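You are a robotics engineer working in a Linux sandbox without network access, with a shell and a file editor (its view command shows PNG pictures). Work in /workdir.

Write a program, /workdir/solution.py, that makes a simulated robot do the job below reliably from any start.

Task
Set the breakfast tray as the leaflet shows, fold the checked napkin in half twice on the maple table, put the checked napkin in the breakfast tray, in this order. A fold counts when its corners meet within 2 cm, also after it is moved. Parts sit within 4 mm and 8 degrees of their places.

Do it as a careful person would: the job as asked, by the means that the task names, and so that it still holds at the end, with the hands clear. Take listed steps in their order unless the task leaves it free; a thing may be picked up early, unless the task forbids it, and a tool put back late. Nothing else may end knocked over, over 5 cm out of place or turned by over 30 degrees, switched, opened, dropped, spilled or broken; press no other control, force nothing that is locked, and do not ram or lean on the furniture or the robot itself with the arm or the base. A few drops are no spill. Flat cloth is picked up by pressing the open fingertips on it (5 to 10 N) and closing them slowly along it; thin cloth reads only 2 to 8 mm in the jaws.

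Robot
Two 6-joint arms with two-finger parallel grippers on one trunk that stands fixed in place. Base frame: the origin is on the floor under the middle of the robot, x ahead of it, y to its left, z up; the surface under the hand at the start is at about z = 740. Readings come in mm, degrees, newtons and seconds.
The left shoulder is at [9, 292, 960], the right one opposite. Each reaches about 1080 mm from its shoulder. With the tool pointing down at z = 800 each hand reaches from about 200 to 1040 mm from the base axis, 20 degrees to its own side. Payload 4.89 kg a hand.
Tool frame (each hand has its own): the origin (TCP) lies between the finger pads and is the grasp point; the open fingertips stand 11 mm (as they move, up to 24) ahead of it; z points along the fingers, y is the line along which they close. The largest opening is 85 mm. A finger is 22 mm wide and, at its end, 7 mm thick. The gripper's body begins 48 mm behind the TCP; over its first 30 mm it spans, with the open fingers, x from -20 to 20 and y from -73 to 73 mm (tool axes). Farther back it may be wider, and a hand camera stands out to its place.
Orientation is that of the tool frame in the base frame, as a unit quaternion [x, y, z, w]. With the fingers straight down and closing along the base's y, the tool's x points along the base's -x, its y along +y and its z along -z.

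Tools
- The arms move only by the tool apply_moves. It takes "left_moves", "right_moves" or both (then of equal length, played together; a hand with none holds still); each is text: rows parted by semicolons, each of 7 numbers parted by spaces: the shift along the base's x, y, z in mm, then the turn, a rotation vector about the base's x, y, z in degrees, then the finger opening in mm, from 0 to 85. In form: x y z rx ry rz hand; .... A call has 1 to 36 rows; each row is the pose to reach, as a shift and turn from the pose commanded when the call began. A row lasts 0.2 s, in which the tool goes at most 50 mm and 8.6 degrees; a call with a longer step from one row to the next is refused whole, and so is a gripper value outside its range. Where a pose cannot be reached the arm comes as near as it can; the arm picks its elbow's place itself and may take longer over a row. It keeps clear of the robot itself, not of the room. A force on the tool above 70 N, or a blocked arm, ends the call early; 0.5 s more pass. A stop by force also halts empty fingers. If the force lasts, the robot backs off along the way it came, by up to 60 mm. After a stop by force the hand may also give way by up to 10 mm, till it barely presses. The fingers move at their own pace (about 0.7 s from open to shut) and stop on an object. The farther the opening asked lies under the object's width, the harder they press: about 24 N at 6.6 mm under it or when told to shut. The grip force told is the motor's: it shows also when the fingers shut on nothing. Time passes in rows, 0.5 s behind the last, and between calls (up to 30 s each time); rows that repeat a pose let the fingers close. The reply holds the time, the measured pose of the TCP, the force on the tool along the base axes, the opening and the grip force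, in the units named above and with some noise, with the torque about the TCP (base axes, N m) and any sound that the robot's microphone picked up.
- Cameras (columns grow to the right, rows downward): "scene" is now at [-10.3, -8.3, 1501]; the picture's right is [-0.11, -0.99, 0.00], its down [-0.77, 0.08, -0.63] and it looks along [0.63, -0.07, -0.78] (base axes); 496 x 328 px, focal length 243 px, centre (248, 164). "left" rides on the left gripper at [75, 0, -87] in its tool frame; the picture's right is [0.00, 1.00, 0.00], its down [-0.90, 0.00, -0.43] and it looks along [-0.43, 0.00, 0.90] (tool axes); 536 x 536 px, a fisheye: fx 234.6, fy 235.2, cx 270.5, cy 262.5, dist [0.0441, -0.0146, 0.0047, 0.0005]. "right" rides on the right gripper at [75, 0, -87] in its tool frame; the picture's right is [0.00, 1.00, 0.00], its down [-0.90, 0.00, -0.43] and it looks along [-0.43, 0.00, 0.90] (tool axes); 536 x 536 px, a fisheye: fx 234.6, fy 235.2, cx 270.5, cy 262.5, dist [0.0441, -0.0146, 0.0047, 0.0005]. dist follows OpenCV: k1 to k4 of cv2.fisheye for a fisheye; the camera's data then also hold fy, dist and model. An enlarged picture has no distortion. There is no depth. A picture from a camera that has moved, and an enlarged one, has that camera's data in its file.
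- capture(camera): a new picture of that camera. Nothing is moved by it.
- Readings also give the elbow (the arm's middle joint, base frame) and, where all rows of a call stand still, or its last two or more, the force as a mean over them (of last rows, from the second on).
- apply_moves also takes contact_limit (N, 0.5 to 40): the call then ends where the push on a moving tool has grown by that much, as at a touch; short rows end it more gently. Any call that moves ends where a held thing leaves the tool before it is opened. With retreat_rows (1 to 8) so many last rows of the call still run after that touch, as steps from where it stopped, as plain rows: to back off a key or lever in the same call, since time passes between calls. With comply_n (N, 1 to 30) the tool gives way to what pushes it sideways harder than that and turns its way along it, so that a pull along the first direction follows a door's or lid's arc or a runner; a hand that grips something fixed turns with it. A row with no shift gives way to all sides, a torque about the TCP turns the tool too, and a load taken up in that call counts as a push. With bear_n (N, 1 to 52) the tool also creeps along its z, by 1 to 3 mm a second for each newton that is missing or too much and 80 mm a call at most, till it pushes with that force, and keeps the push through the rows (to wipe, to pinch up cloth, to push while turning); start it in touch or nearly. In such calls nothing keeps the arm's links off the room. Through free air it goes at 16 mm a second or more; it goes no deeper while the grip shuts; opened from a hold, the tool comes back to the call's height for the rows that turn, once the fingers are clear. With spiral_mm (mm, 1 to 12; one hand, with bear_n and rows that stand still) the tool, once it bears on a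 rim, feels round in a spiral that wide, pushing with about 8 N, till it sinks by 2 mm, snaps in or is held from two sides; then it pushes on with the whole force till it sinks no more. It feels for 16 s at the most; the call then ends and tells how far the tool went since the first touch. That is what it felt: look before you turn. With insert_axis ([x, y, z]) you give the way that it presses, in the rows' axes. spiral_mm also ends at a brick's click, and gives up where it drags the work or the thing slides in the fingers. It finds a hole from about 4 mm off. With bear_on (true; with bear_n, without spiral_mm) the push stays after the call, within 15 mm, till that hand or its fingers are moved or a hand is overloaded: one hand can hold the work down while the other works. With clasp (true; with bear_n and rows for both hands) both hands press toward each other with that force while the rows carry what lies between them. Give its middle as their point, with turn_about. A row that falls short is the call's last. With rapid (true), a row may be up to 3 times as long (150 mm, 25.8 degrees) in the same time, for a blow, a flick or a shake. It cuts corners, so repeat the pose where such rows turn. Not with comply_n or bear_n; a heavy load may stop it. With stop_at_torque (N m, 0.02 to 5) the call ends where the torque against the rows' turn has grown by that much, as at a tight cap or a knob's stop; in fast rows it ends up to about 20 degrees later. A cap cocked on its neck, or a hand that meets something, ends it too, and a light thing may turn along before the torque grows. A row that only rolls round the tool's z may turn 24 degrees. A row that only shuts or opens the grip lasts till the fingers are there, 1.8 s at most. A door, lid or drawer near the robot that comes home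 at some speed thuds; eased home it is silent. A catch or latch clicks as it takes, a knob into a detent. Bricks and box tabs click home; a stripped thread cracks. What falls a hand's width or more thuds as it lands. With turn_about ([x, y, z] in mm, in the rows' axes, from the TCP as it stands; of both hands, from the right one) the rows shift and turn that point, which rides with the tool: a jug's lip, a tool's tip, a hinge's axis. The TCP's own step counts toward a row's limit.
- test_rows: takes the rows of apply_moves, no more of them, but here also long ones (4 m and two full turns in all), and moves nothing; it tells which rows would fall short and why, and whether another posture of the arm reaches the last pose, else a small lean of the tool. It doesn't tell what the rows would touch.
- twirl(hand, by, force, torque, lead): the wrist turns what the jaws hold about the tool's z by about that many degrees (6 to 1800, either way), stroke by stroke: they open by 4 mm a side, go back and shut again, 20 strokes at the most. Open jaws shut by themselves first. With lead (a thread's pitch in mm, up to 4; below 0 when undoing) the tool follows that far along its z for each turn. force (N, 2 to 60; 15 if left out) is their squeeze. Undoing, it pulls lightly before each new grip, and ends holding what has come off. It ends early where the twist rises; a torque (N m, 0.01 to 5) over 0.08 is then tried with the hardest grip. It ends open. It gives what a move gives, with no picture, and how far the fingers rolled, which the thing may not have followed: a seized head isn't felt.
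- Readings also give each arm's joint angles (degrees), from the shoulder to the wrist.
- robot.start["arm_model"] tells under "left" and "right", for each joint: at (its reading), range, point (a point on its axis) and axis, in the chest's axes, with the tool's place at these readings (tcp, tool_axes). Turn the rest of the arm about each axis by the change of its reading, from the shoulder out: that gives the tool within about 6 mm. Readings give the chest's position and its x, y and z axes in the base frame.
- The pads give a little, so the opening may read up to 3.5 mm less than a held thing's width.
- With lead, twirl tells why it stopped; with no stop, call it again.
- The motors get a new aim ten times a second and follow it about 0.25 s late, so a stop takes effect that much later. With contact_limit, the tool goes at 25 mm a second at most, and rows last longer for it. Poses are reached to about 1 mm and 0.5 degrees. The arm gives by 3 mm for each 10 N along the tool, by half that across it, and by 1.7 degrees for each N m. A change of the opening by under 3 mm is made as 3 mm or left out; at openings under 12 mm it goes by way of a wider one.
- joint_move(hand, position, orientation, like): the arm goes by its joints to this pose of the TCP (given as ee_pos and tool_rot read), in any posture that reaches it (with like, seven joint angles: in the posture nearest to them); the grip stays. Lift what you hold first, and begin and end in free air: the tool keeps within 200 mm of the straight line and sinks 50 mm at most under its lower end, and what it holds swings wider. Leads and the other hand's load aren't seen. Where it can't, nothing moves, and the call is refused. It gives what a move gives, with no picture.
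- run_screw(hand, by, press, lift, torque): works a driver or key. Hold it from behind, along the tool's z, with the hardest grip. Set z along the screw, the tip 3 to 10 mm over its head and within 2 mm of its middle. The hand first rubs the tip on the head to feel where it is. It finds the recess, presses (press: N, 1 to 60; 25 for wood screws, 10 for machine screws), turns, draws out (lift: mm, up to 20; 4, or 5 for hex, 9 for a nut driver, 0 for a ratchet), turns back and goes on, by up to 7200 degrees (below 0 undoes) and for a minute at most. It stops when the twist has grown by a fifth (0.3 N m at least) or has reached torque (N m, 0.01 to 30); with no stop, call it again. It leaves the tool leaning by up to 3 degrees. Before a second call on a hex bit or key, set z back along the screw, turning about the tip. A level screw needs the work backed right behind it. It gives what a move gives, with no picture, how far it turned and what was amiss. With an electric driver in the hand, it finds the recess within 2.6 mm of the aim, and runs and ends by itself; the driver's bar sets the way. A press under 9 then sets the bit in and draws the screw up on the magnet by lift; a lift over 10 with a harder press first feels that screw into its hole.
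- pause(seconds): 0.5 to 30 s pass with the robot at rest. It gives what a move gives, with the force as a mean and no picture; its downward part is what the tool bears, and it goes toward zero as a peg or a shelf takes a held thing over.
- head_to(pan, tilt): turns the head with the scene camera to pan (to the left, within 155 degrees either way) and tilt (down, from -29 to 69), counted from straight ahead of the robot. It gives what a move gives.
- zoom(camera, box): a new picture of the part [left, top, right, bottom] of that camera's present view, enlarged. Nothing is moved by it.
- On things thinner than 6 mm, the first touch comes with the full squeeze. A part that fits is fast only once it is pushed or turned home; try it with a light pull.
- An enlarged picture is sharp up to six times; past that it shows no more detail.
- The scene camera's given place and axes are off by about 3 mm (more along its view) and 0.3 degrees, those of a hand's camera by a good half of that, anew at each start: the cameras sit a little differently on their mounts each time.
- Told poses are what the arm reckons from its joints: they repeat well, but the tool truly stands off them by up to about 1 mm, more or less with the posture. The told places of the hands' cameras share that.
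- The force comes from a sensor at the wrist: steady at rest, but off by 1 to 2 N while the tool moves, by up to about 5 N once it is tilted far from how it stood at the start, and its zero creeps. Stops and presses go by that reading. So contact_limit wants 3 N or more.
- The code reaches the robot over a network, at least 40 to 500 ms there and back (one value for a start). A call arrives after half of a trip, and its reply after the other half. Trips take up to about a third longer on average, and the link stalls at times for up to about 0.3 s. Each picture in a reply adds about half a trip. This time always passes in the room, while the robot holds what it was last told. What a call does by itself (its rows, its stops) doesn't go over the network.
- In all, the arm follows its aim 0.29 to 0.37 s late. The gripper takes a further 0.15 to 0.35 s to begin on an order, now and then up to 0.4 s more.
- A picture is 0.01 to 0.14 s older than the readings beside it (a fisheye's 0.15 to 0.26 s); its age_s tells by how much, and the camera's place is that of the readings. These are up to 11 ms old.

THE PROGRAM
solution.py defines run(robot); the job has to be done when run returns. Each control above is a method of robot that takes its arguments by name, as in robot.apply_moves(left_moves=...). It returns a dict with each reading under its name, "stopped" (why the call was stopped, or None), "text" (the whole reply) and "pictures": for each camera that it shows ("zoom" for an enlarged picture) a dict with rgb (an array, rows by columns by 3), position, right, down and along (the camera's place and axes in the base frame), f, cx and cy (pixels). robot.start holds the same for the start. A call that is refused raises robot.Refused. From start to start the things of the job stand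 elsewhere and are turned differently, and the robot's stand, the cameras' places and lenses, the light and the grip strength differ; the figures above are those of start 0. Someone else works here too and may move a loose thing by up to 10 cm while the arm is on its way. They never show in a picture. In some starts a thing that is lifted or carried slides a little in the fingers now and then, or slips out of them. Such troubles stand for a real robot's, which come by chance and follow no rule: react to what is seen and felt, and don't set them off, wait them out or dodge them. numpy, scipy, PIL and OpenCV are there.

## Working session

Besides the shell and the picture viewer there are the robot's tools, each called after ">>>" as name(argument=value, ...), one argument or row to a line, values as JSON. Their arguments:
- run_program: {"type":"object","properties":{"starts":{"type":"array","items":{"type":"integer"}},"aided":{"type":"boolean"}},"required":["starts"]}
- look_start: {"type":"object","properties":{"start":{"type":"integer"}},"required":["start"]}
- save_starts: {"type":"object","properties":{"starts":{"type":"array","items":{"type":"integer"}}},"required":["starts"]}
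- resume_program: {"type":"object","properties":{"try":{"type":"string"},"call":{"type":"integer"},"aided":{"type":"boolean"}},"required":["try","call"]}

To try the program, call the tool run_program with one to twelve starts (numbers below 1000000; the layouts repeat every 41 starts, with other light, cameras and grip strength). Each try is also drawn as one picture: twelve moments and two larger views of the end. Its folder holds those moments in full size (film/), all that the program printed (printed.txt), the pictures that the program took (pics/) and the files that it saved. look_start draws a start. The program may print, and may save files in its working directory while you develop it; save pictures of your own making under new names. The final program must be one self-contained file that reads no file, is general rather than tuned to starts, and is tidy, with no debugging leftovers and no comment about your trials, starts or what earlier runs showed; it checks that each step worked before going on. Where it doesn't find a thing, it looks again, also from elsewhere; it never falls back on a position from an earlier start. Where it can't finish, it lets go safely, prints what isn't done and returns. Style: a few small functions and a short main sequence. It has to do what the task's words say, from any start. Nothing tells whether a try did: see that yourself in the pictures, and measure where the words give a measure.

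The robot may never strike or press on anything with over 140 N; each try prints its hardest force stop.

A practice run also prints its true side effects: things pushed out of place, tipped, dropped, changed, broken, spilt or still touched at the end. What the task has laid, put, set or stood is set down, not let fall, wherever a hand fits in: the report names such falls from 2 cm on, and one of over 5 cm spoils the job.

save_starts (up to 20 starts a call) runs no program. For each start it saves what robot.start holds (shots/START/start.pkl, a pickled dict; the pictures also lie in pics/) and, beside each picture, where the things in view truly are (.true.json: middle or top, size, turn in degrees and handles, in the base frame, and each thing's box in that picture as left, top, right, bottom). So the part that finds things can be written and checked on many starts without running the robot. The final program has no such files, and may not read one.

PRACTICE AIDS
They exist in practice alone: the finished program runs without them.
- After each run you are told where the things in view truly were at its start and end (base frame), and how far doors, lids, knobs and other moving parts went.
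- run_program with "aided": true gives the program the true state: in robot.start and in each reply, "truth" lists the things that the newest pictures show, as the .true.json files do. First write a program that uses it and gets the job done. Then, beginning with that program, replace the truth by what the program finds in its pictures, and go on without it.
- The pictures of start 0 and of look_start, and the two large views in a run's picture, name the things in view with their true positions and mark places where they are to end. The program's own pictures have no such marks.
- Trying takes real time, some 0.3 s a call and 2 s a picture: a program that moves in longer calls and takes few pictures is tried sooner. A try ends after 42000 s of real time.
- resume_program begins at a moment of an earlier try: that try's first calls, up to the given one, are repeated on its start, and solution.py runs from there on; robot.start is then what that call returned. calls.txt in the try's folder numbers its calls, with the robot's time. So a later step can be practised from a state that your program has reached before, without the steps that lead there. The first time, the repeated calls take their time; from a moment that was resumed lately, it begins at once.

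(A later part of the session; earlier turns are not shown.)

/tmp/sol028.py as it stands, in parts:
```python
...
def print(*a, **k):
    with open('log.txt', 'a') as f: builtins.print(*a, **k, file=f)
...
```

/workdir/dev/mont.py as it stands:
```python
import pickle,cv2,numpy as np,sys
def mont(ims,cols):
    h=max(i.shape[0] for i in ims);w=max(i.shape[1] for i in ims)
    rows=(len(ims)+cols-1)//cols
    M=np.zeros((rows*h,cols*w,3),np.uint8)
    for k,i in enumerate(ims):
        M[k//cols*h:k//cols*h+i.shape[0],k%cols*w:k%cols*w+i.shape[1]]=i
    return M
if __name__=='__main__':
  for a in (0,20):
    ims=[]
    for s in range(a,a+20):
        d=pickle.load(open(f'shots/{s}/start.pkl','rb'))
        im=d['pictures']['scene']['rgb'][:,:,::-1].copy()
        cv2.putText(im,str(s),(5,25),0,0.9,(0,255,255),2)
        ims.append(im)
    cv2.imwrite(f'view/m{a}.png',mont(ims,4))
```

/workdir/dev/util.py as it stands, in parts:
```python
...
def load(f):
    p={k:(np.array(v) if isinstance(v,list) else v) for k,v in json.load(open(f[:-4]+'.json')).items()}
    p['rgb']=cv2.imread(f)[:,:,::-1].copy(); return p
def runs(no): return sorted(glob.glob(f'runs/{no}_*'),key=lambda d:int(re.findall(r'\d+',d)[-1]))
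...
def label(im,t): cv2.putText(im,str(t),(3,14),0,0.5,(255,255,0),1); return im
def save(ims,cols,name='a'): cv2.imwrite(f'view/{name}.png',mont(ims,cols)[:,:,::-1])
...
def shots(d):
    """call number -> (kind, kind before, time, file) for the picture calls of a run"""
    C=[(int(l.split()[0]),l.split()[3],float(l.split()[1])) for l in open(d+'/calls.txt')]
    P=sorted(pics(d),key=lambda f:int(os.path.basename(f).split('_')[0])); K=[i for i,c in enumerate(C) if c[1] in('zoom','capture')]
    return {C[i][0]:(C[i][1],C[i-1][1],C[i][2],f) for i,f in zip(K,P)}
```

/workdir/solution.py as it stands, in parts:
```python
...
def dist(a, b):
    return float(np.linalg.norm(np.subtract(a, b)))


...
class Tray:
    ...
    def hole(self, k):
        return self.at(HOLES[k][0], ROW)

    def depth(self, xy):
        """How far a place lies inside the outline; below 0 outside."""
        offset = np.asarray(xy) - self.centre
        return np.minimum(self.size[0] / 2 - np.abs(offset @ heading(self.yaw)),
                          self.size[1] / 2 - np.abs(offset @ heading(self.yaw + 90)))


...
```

```bash
cd /workdir; cp old/solution_033_clean.py solution.py; diff runs/033_start115/solution.py solution.py; python -m py_compile solution.py && echo compiled; for s in 115 118 121; do echo "== $s"; cat runs/033_start$s/printed.txt; stat -c '%y' runs/033_start$s/solution.py runs/033_start$s; done
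grep -n "def hole" -B14 -A6 solution.py; grep -n "^HOLES\|^SLOTS\|^EGG_SEAT\|^FLOOR" solution.py
python - <<'E'
import numpy as np
from itertools import combinations
for s,C in {115:[[579,-495,746],[592,-503,750],[593,-509,748],[589,-508,748]],118:[[728,-307,746],[734,-310,751],[731,-310,748],[726,-310,746]],121:[[583,-406,751],[586,-410,747],[591,-408,747],[593,-404,746]]}.items():
    print(s,[round(float(np.linalg.norm(np.subtract(a,b))),1) for a,b in combinations(C,2)])
E
```

```text
1845,1859d1844
< 
< 
< # practice only: stop before the working time is over
< import time
< _began, _send = time.time(), Rig.send
< 
< 
< def _timed_send(self, paths, options):
<     if time.time() - _began > 11400 and not hasattr(self, 'cut'):
<         self.cut = True
<         raise Trouble('the practice time is up')
<     return _send(self, paths, options)
< 
< 
< Rig.send = _timed_send
compiled
== 115
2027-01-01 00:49:51.311633785 +0000
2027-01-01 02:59:08.543688870 +0000
== 118
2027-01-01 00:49:51.315337097 +0000
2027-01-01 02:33:47.731757168 +0000
== 121
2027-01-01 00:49:51.308037239 +0000
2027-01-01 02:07:31.019827976 +0000
283-@dataclass
284-class Tray:
285-    centre: np.ndarray
286-    yaw: float
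287-    size: tuple = (250, 330)
288-
289-    def at(self, along, across):
290-        return self.centre + along * heading(self.yaw) + across * heading(self.yaw + 90)
291-
292-    @property
293-    def middle(self):
294-        """The middle of the free floor beside the block."""
295-        return self.at(0, -39)
296-
297:    def hole(self, k):
298-        return self.at(HOLES[k][0], ROW)
299-
300-    def depth(self, xy):
301-        """How far a place lies inside the outline; below 0 outside."""
302-        offset = np.asarray(xy) - self.centre
303-        return np.minimum(self.size[0] / 2 - np.abs(offset @ heading(self.yaw)),
--
378-
379-def see_rectangle(top, image, size, least):
380-    """The tray of a size inside whose outline an image is higher than outside."""
381-    grid = cells(top, np.hypot(*size) / 2 + 30)
382-
383-    def fit(yaw):
384-        score = contrast(image * top.seen, Tray(0, yaw, size).depth(grid) + 6, 8)
385-        return score.max(), yaw, np.unravel_index(score.argmax(), score.shape)
386-
387-    rough = max(map(fit, range(0, 180, 4)))[1]
388-    score, yaw, cell = max(map(fit, np.arange(rough - 3, rough + 3.1, 0.5)))
389-    return Tray(top.world(cell), yaw, size) if score > least else None
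390-
391-
392:def hole_score(top, k, band):
393-    return contrast(-top.light, HOLES[k][1] - np.linalg.norm(cells(top, 35), axis=-1), band)
394-
395-
396-def see_tray(top, known=None):
397-    """The breakfast tray: darker and redder than the table. Its holes tell which way round it is."""
398-    brown = np.clip(np.minimum(top.red * 14, -top.light * 3), 0, 1) * (top.yellow > -0.15)
273:FLOOR = TABLE + 4.5     # floor of either tray
275:HOLES = ((-88.3, 21), (-22.5, 21), (37.9, 16), (93.4, 16))    # place along the row, radius
278:EGG_SEAT = 25.0         # height of an egg's foot above that of its cup
115 [15.8, 19.9, 16.5, 6.4, 6.2, 4.1]
118 [8.4, 4.7, 3.6, 4.2, 9.4, 5.4]
121 [6.4, 9.2, 11.4, 5.4, 9.3, 4.6]
```

View /workdir/runs/033_start115/film.png

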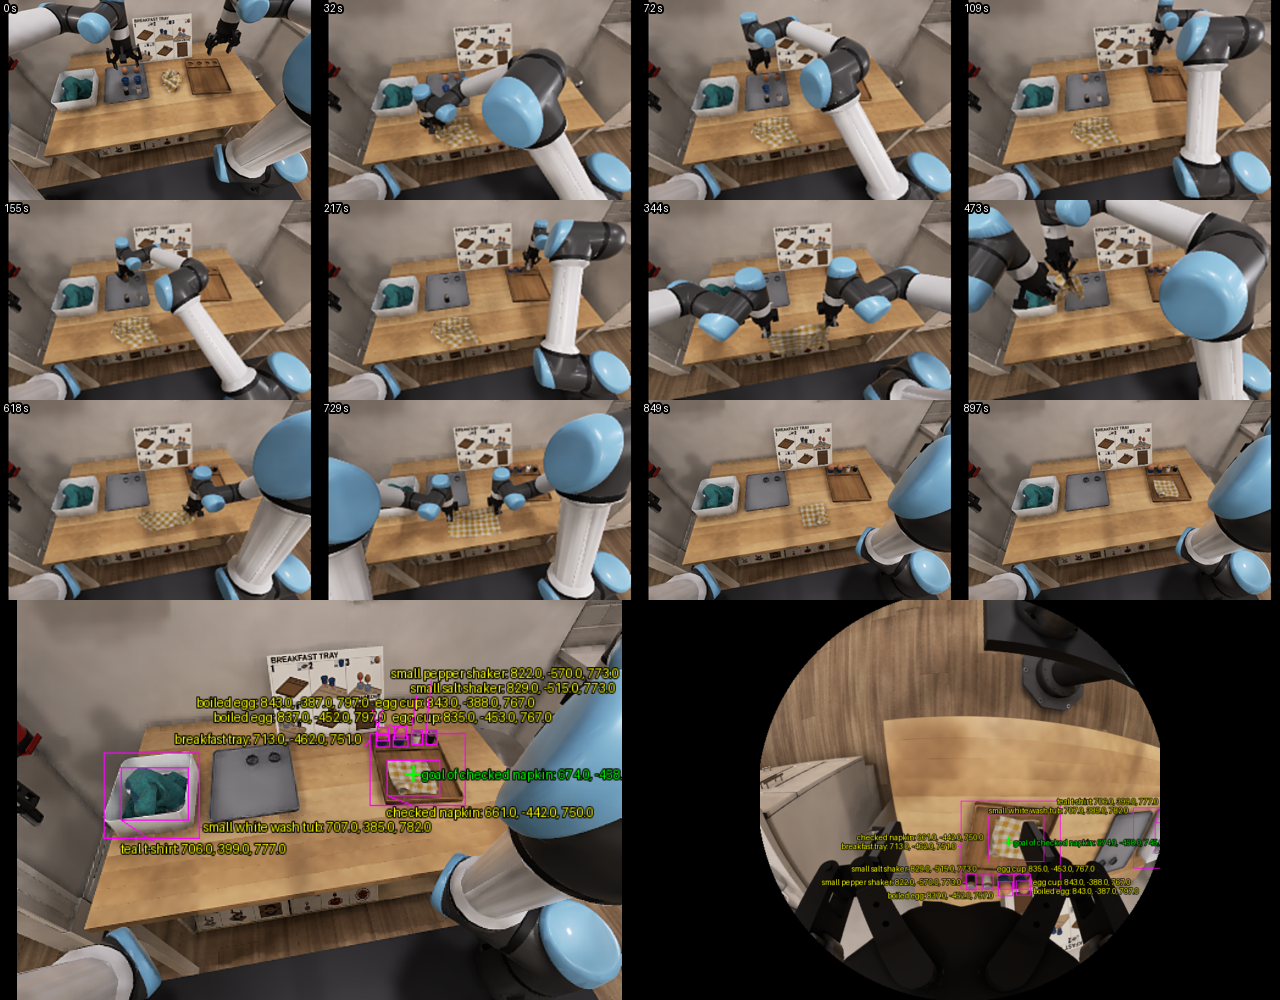

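View /workdir/runs/033_start118/film.png

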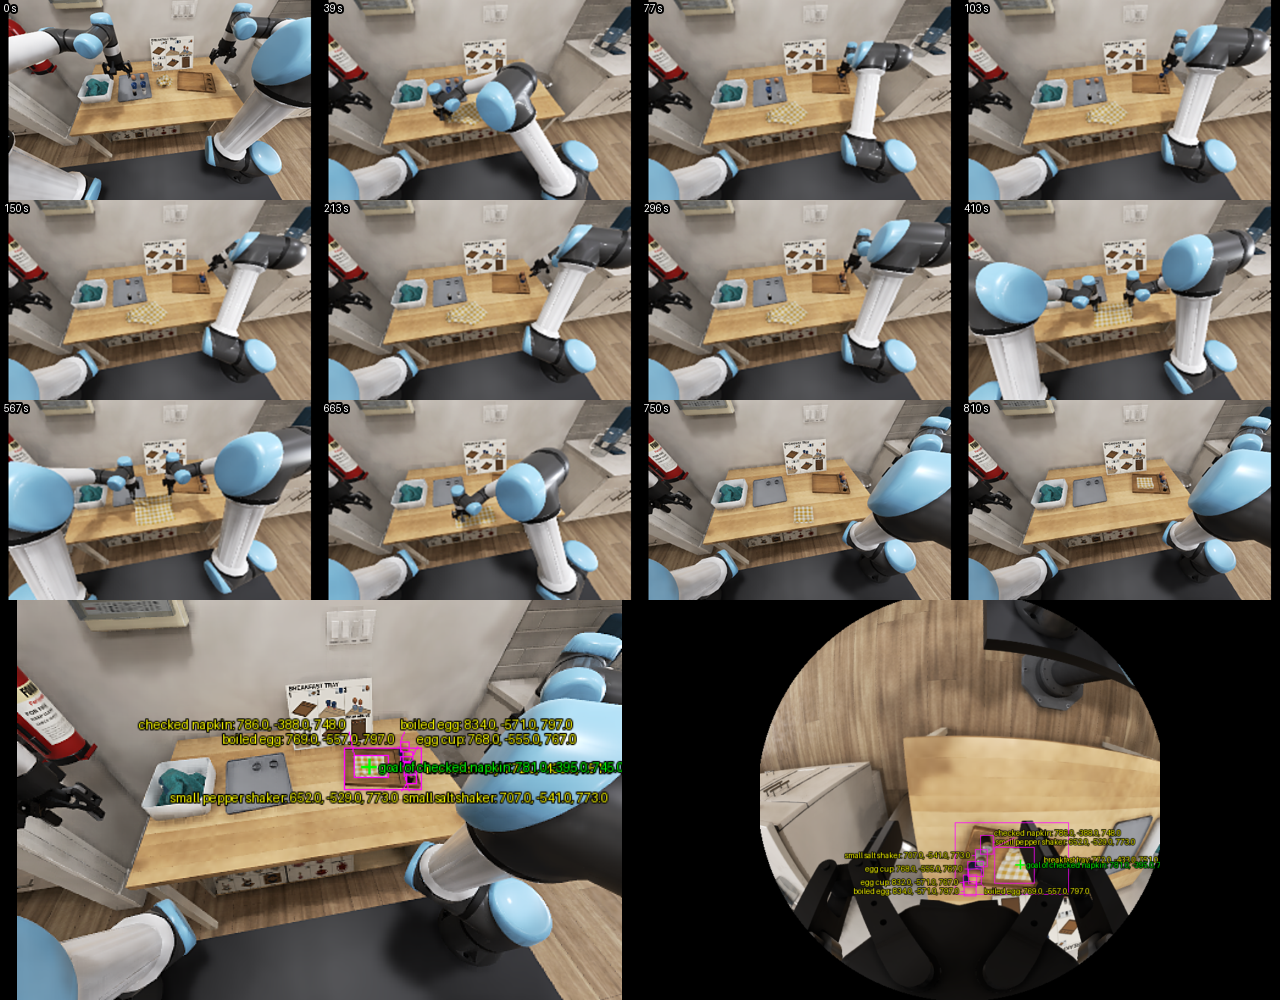

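View /workdir/runs/033_start121/film.png

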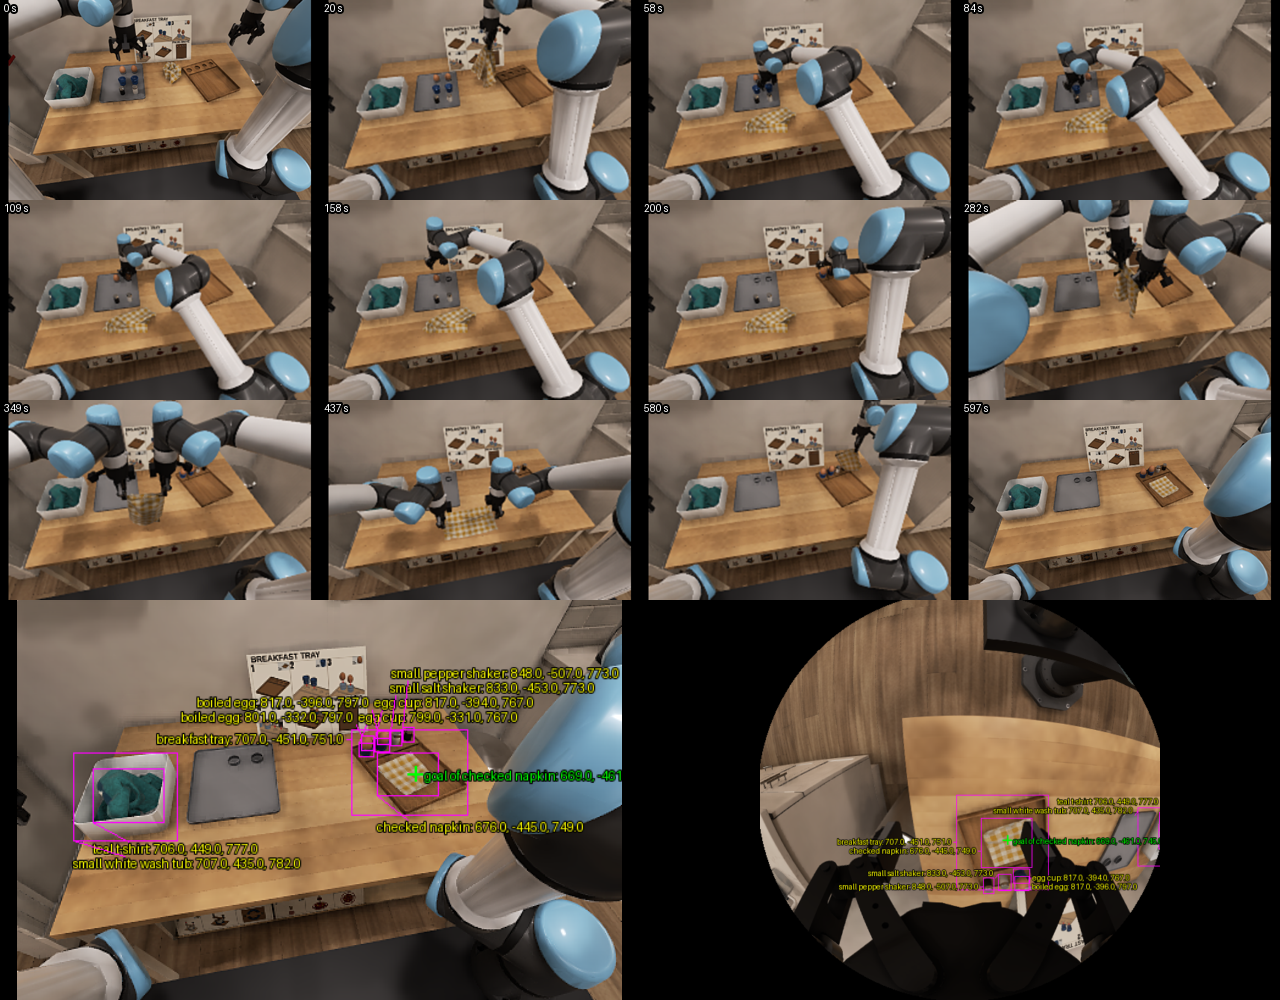

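```bash
cd /workdir; cat > dev/t_last.py <<'E'
import sys; sys.path.insert(0,'dev')
from util import *; from clean import *
E={115:((713,-462),-97,[(843,-388),(835,-453),(829,-515),(822,-570)],[(843,-387),(837,-452)],[(579,-495),(592,-503),(593,-509),(589,-508)],(661,-442)),
118:((772,-433),167,[(832,-571),(768,-555),(707,-541),(652,-529)],[(834,-571),(769,-557)],[(728,-307),(734,-310),(731,-310),(726,-310)],(786,-388)),
121:((707,-451),-74,[(799,-331),(817,-394),(833,-453),(848,-507)],[(801,-332),(817,-396)],[(583,-406),(586,-410),(591,-408),(593,-404)],(676,-445))}
for s,(c,y,P,G,C,m) in E.items():
    t=Tray(np.array(c,float),y)
    print(s,'parts off',[round(dist(p,t.hole(k)),1) for k,p in enumerate(P)],'eggs off cup',[round(dist(g,p),1) for g,p in zip(G,P)],
          'corner depth in tray',[round(float(t.depth(q))) for q in (*C,2*np.array(m)-np.mean(C,0))])
for d in [f'runs/032_start{s}' for s in (91,94,97,100,103,106,109,112)]+runs('033'):
    S=shots(d); K=sorted(S); out=[]
    for n in K:
        kind,before,t,f=S[n]
        if kind=='zoom' and before=='apply_moves' and S.get(n+1,('',))[0]!='zoom' and json.load(open(f[:-4]+'.json'))['position'][2]>1400: out.append(round(t))
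    print(d,'looks at the side tray',len(out),out[:14])
E
timeout 120 python dev/t_last.py; python -m pyflakes solution.py 2>&1 | head; grep -n -i -E "practice|trial|open\(|import time|truth|debug" solution.py; cmp solution.py old/solution_033_clean.py && echo clean
```

```text
115 parts off [1.3, 1.6, 0.9, 0.7] eggs off cup [1.0, 2.2] corner depth in tray [36, 50, 52, 48, 41]
118 parts off [1.2, 1.5, 1.5, 2.0] eggs off cup [2.0, 2.2] corner depth in tray [52, 54, 54, 53, 49]
121 parts off [1.8, 2.0, 1.3, 1.1] eggs off cup [2.2, 2.0] corner depth in tray [48, 52, 52, 48, 79]
runs/032_start91 looks at the side tray 39 [82, 109, 164, 243, 271, 317, 319, 331, 334, 348, 350, 362, 364, 376]
runs/032_start94 looks at the side tray 5 [79, 107, 144, 204, 232]
runs/032_start97 looks at the side tray 5 [88, 116, 174, 233, 260]
runs/032_start100 looks at the side tray 5 [79, 107, 159, 217, 260]
runs/032_start103 looks at the side tray 6 [76, 103, 162, 221, 240, 265]
runs/032_start106 looks at the side tray 7 [73, 100, 123, 147, 205, 258, 284]
runs/032_start109 looks at the side tray 6 [72, 98, 126, 186, 270, 296]
runs/032_start112 looks at the side tray 5 [74, 103, 154, 206, 231]
runs/033_start115 looks at the side tray 5 [69, 96, 146, 200, 225]
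runs/033_start118 looks at the side tray 5 [84, 116, 178, 271, 300]
runs/033_start121 looks at the side tray 5 [75, 100, 156, 210, 234]
python3.13: No module named pyflakes
clean
```

```bash
cd /workdir; python - <<'E'
import sys; sys.path.insert(0,'dev')
from util import *
ims=[]
for s,a,b in ((103,220,268),(106,99,150),(109,97,135),(109,185,275)):
    d=f'runs/032_start{s}'; S=shots(d); K=[n for n in sorted(S) if a<=S[n][2]<=b][:8]
    row=[label(cv2.resize(load(S[n][3])['rgb'],(200,200)).copy(),f'{s} {S[n][2]:.0f}s') for n in K]
    ims+=row+[np.zeros((200,200,3),np.uint8)]*(8-len(row))
    C=[l.split() for l in open(d+'/calls.txt')]; print(s,' '.join(f'{c[1]}{c[3][0]}' for c in C if a<=float(c[1])<=b))
save(ims,8)
E
```

```text
103 221.3a 221.4z 224.7a 225.9p 226.1z 228.7a 231.2a 232.8a 234.5a 236.1a 239.3a 239.5z 242.4a 243.6p 243.7z 245.4a 247.9a 249.6a 254.0a 255.2p 255.3z 256.9a 259.2a 260.6a 262.2a 263.4p 263.6z 265.2a 265.4z
106 99.9a 100.1z 102.4a 103.5p 103.7z 105.4a 107.9a 110.0a 111.6a 115.1a 116.2p 116.3z 119.0a 120.6a 123.0a 123.1z 126.0a 127.1p 127.2z 128.9a 131.3a 133.6a 135.2a 138.8a 139.9p 140.1z 142.6a 144.2a 146.5a 146.7z
109 98.0a 98.1z 101.2a 102.3p 102.4z 105.2a 107.7a 110.0a 114.1a 115.2p 115.4z 116.8a 119.1a 120.5a 122.0a 123.1p 123.2z 125.8a 125.9z 128.2a 129.3p 129.4z 131.9a 134.3a
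109 186.3a 186.4z 188.8a 189.9p 190.0z 191.7a 194.2a 195.8a 200.3a 201.4p 201.8z 203.4a 205.4a 206.8a 208.4a 210.2a 211.3p 211.4z 213.8a 214.9p 215.0z 216.3a 222.3a 223.5a 225.3a 226.7a 228.0a 229.2a 230.6a 231.9a 234.1a 235.2p 235.3z 237.7a 238.8p 239.0z 240.2a 246.8a 248.0a 249.8a 251.3a 252.5a 253.5a 254.9a 256.1a 258.2a 259.4p 259.4z 261.7a 262.8p 262.9z 264.1a 269.6a 269.7z 272.9a 274.1p 274.2z
```

View /workdir/view/a.png

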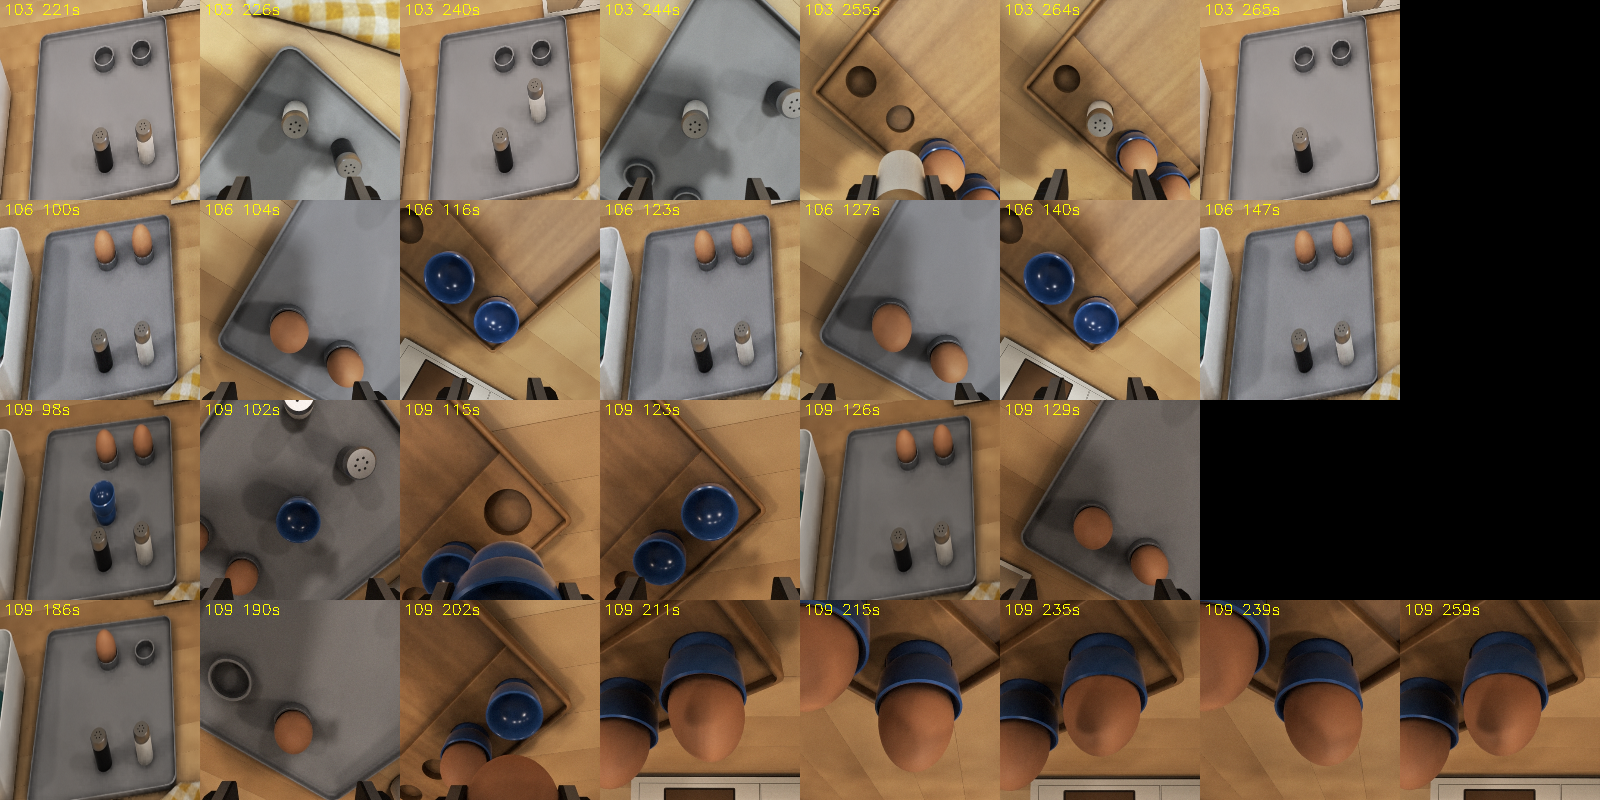

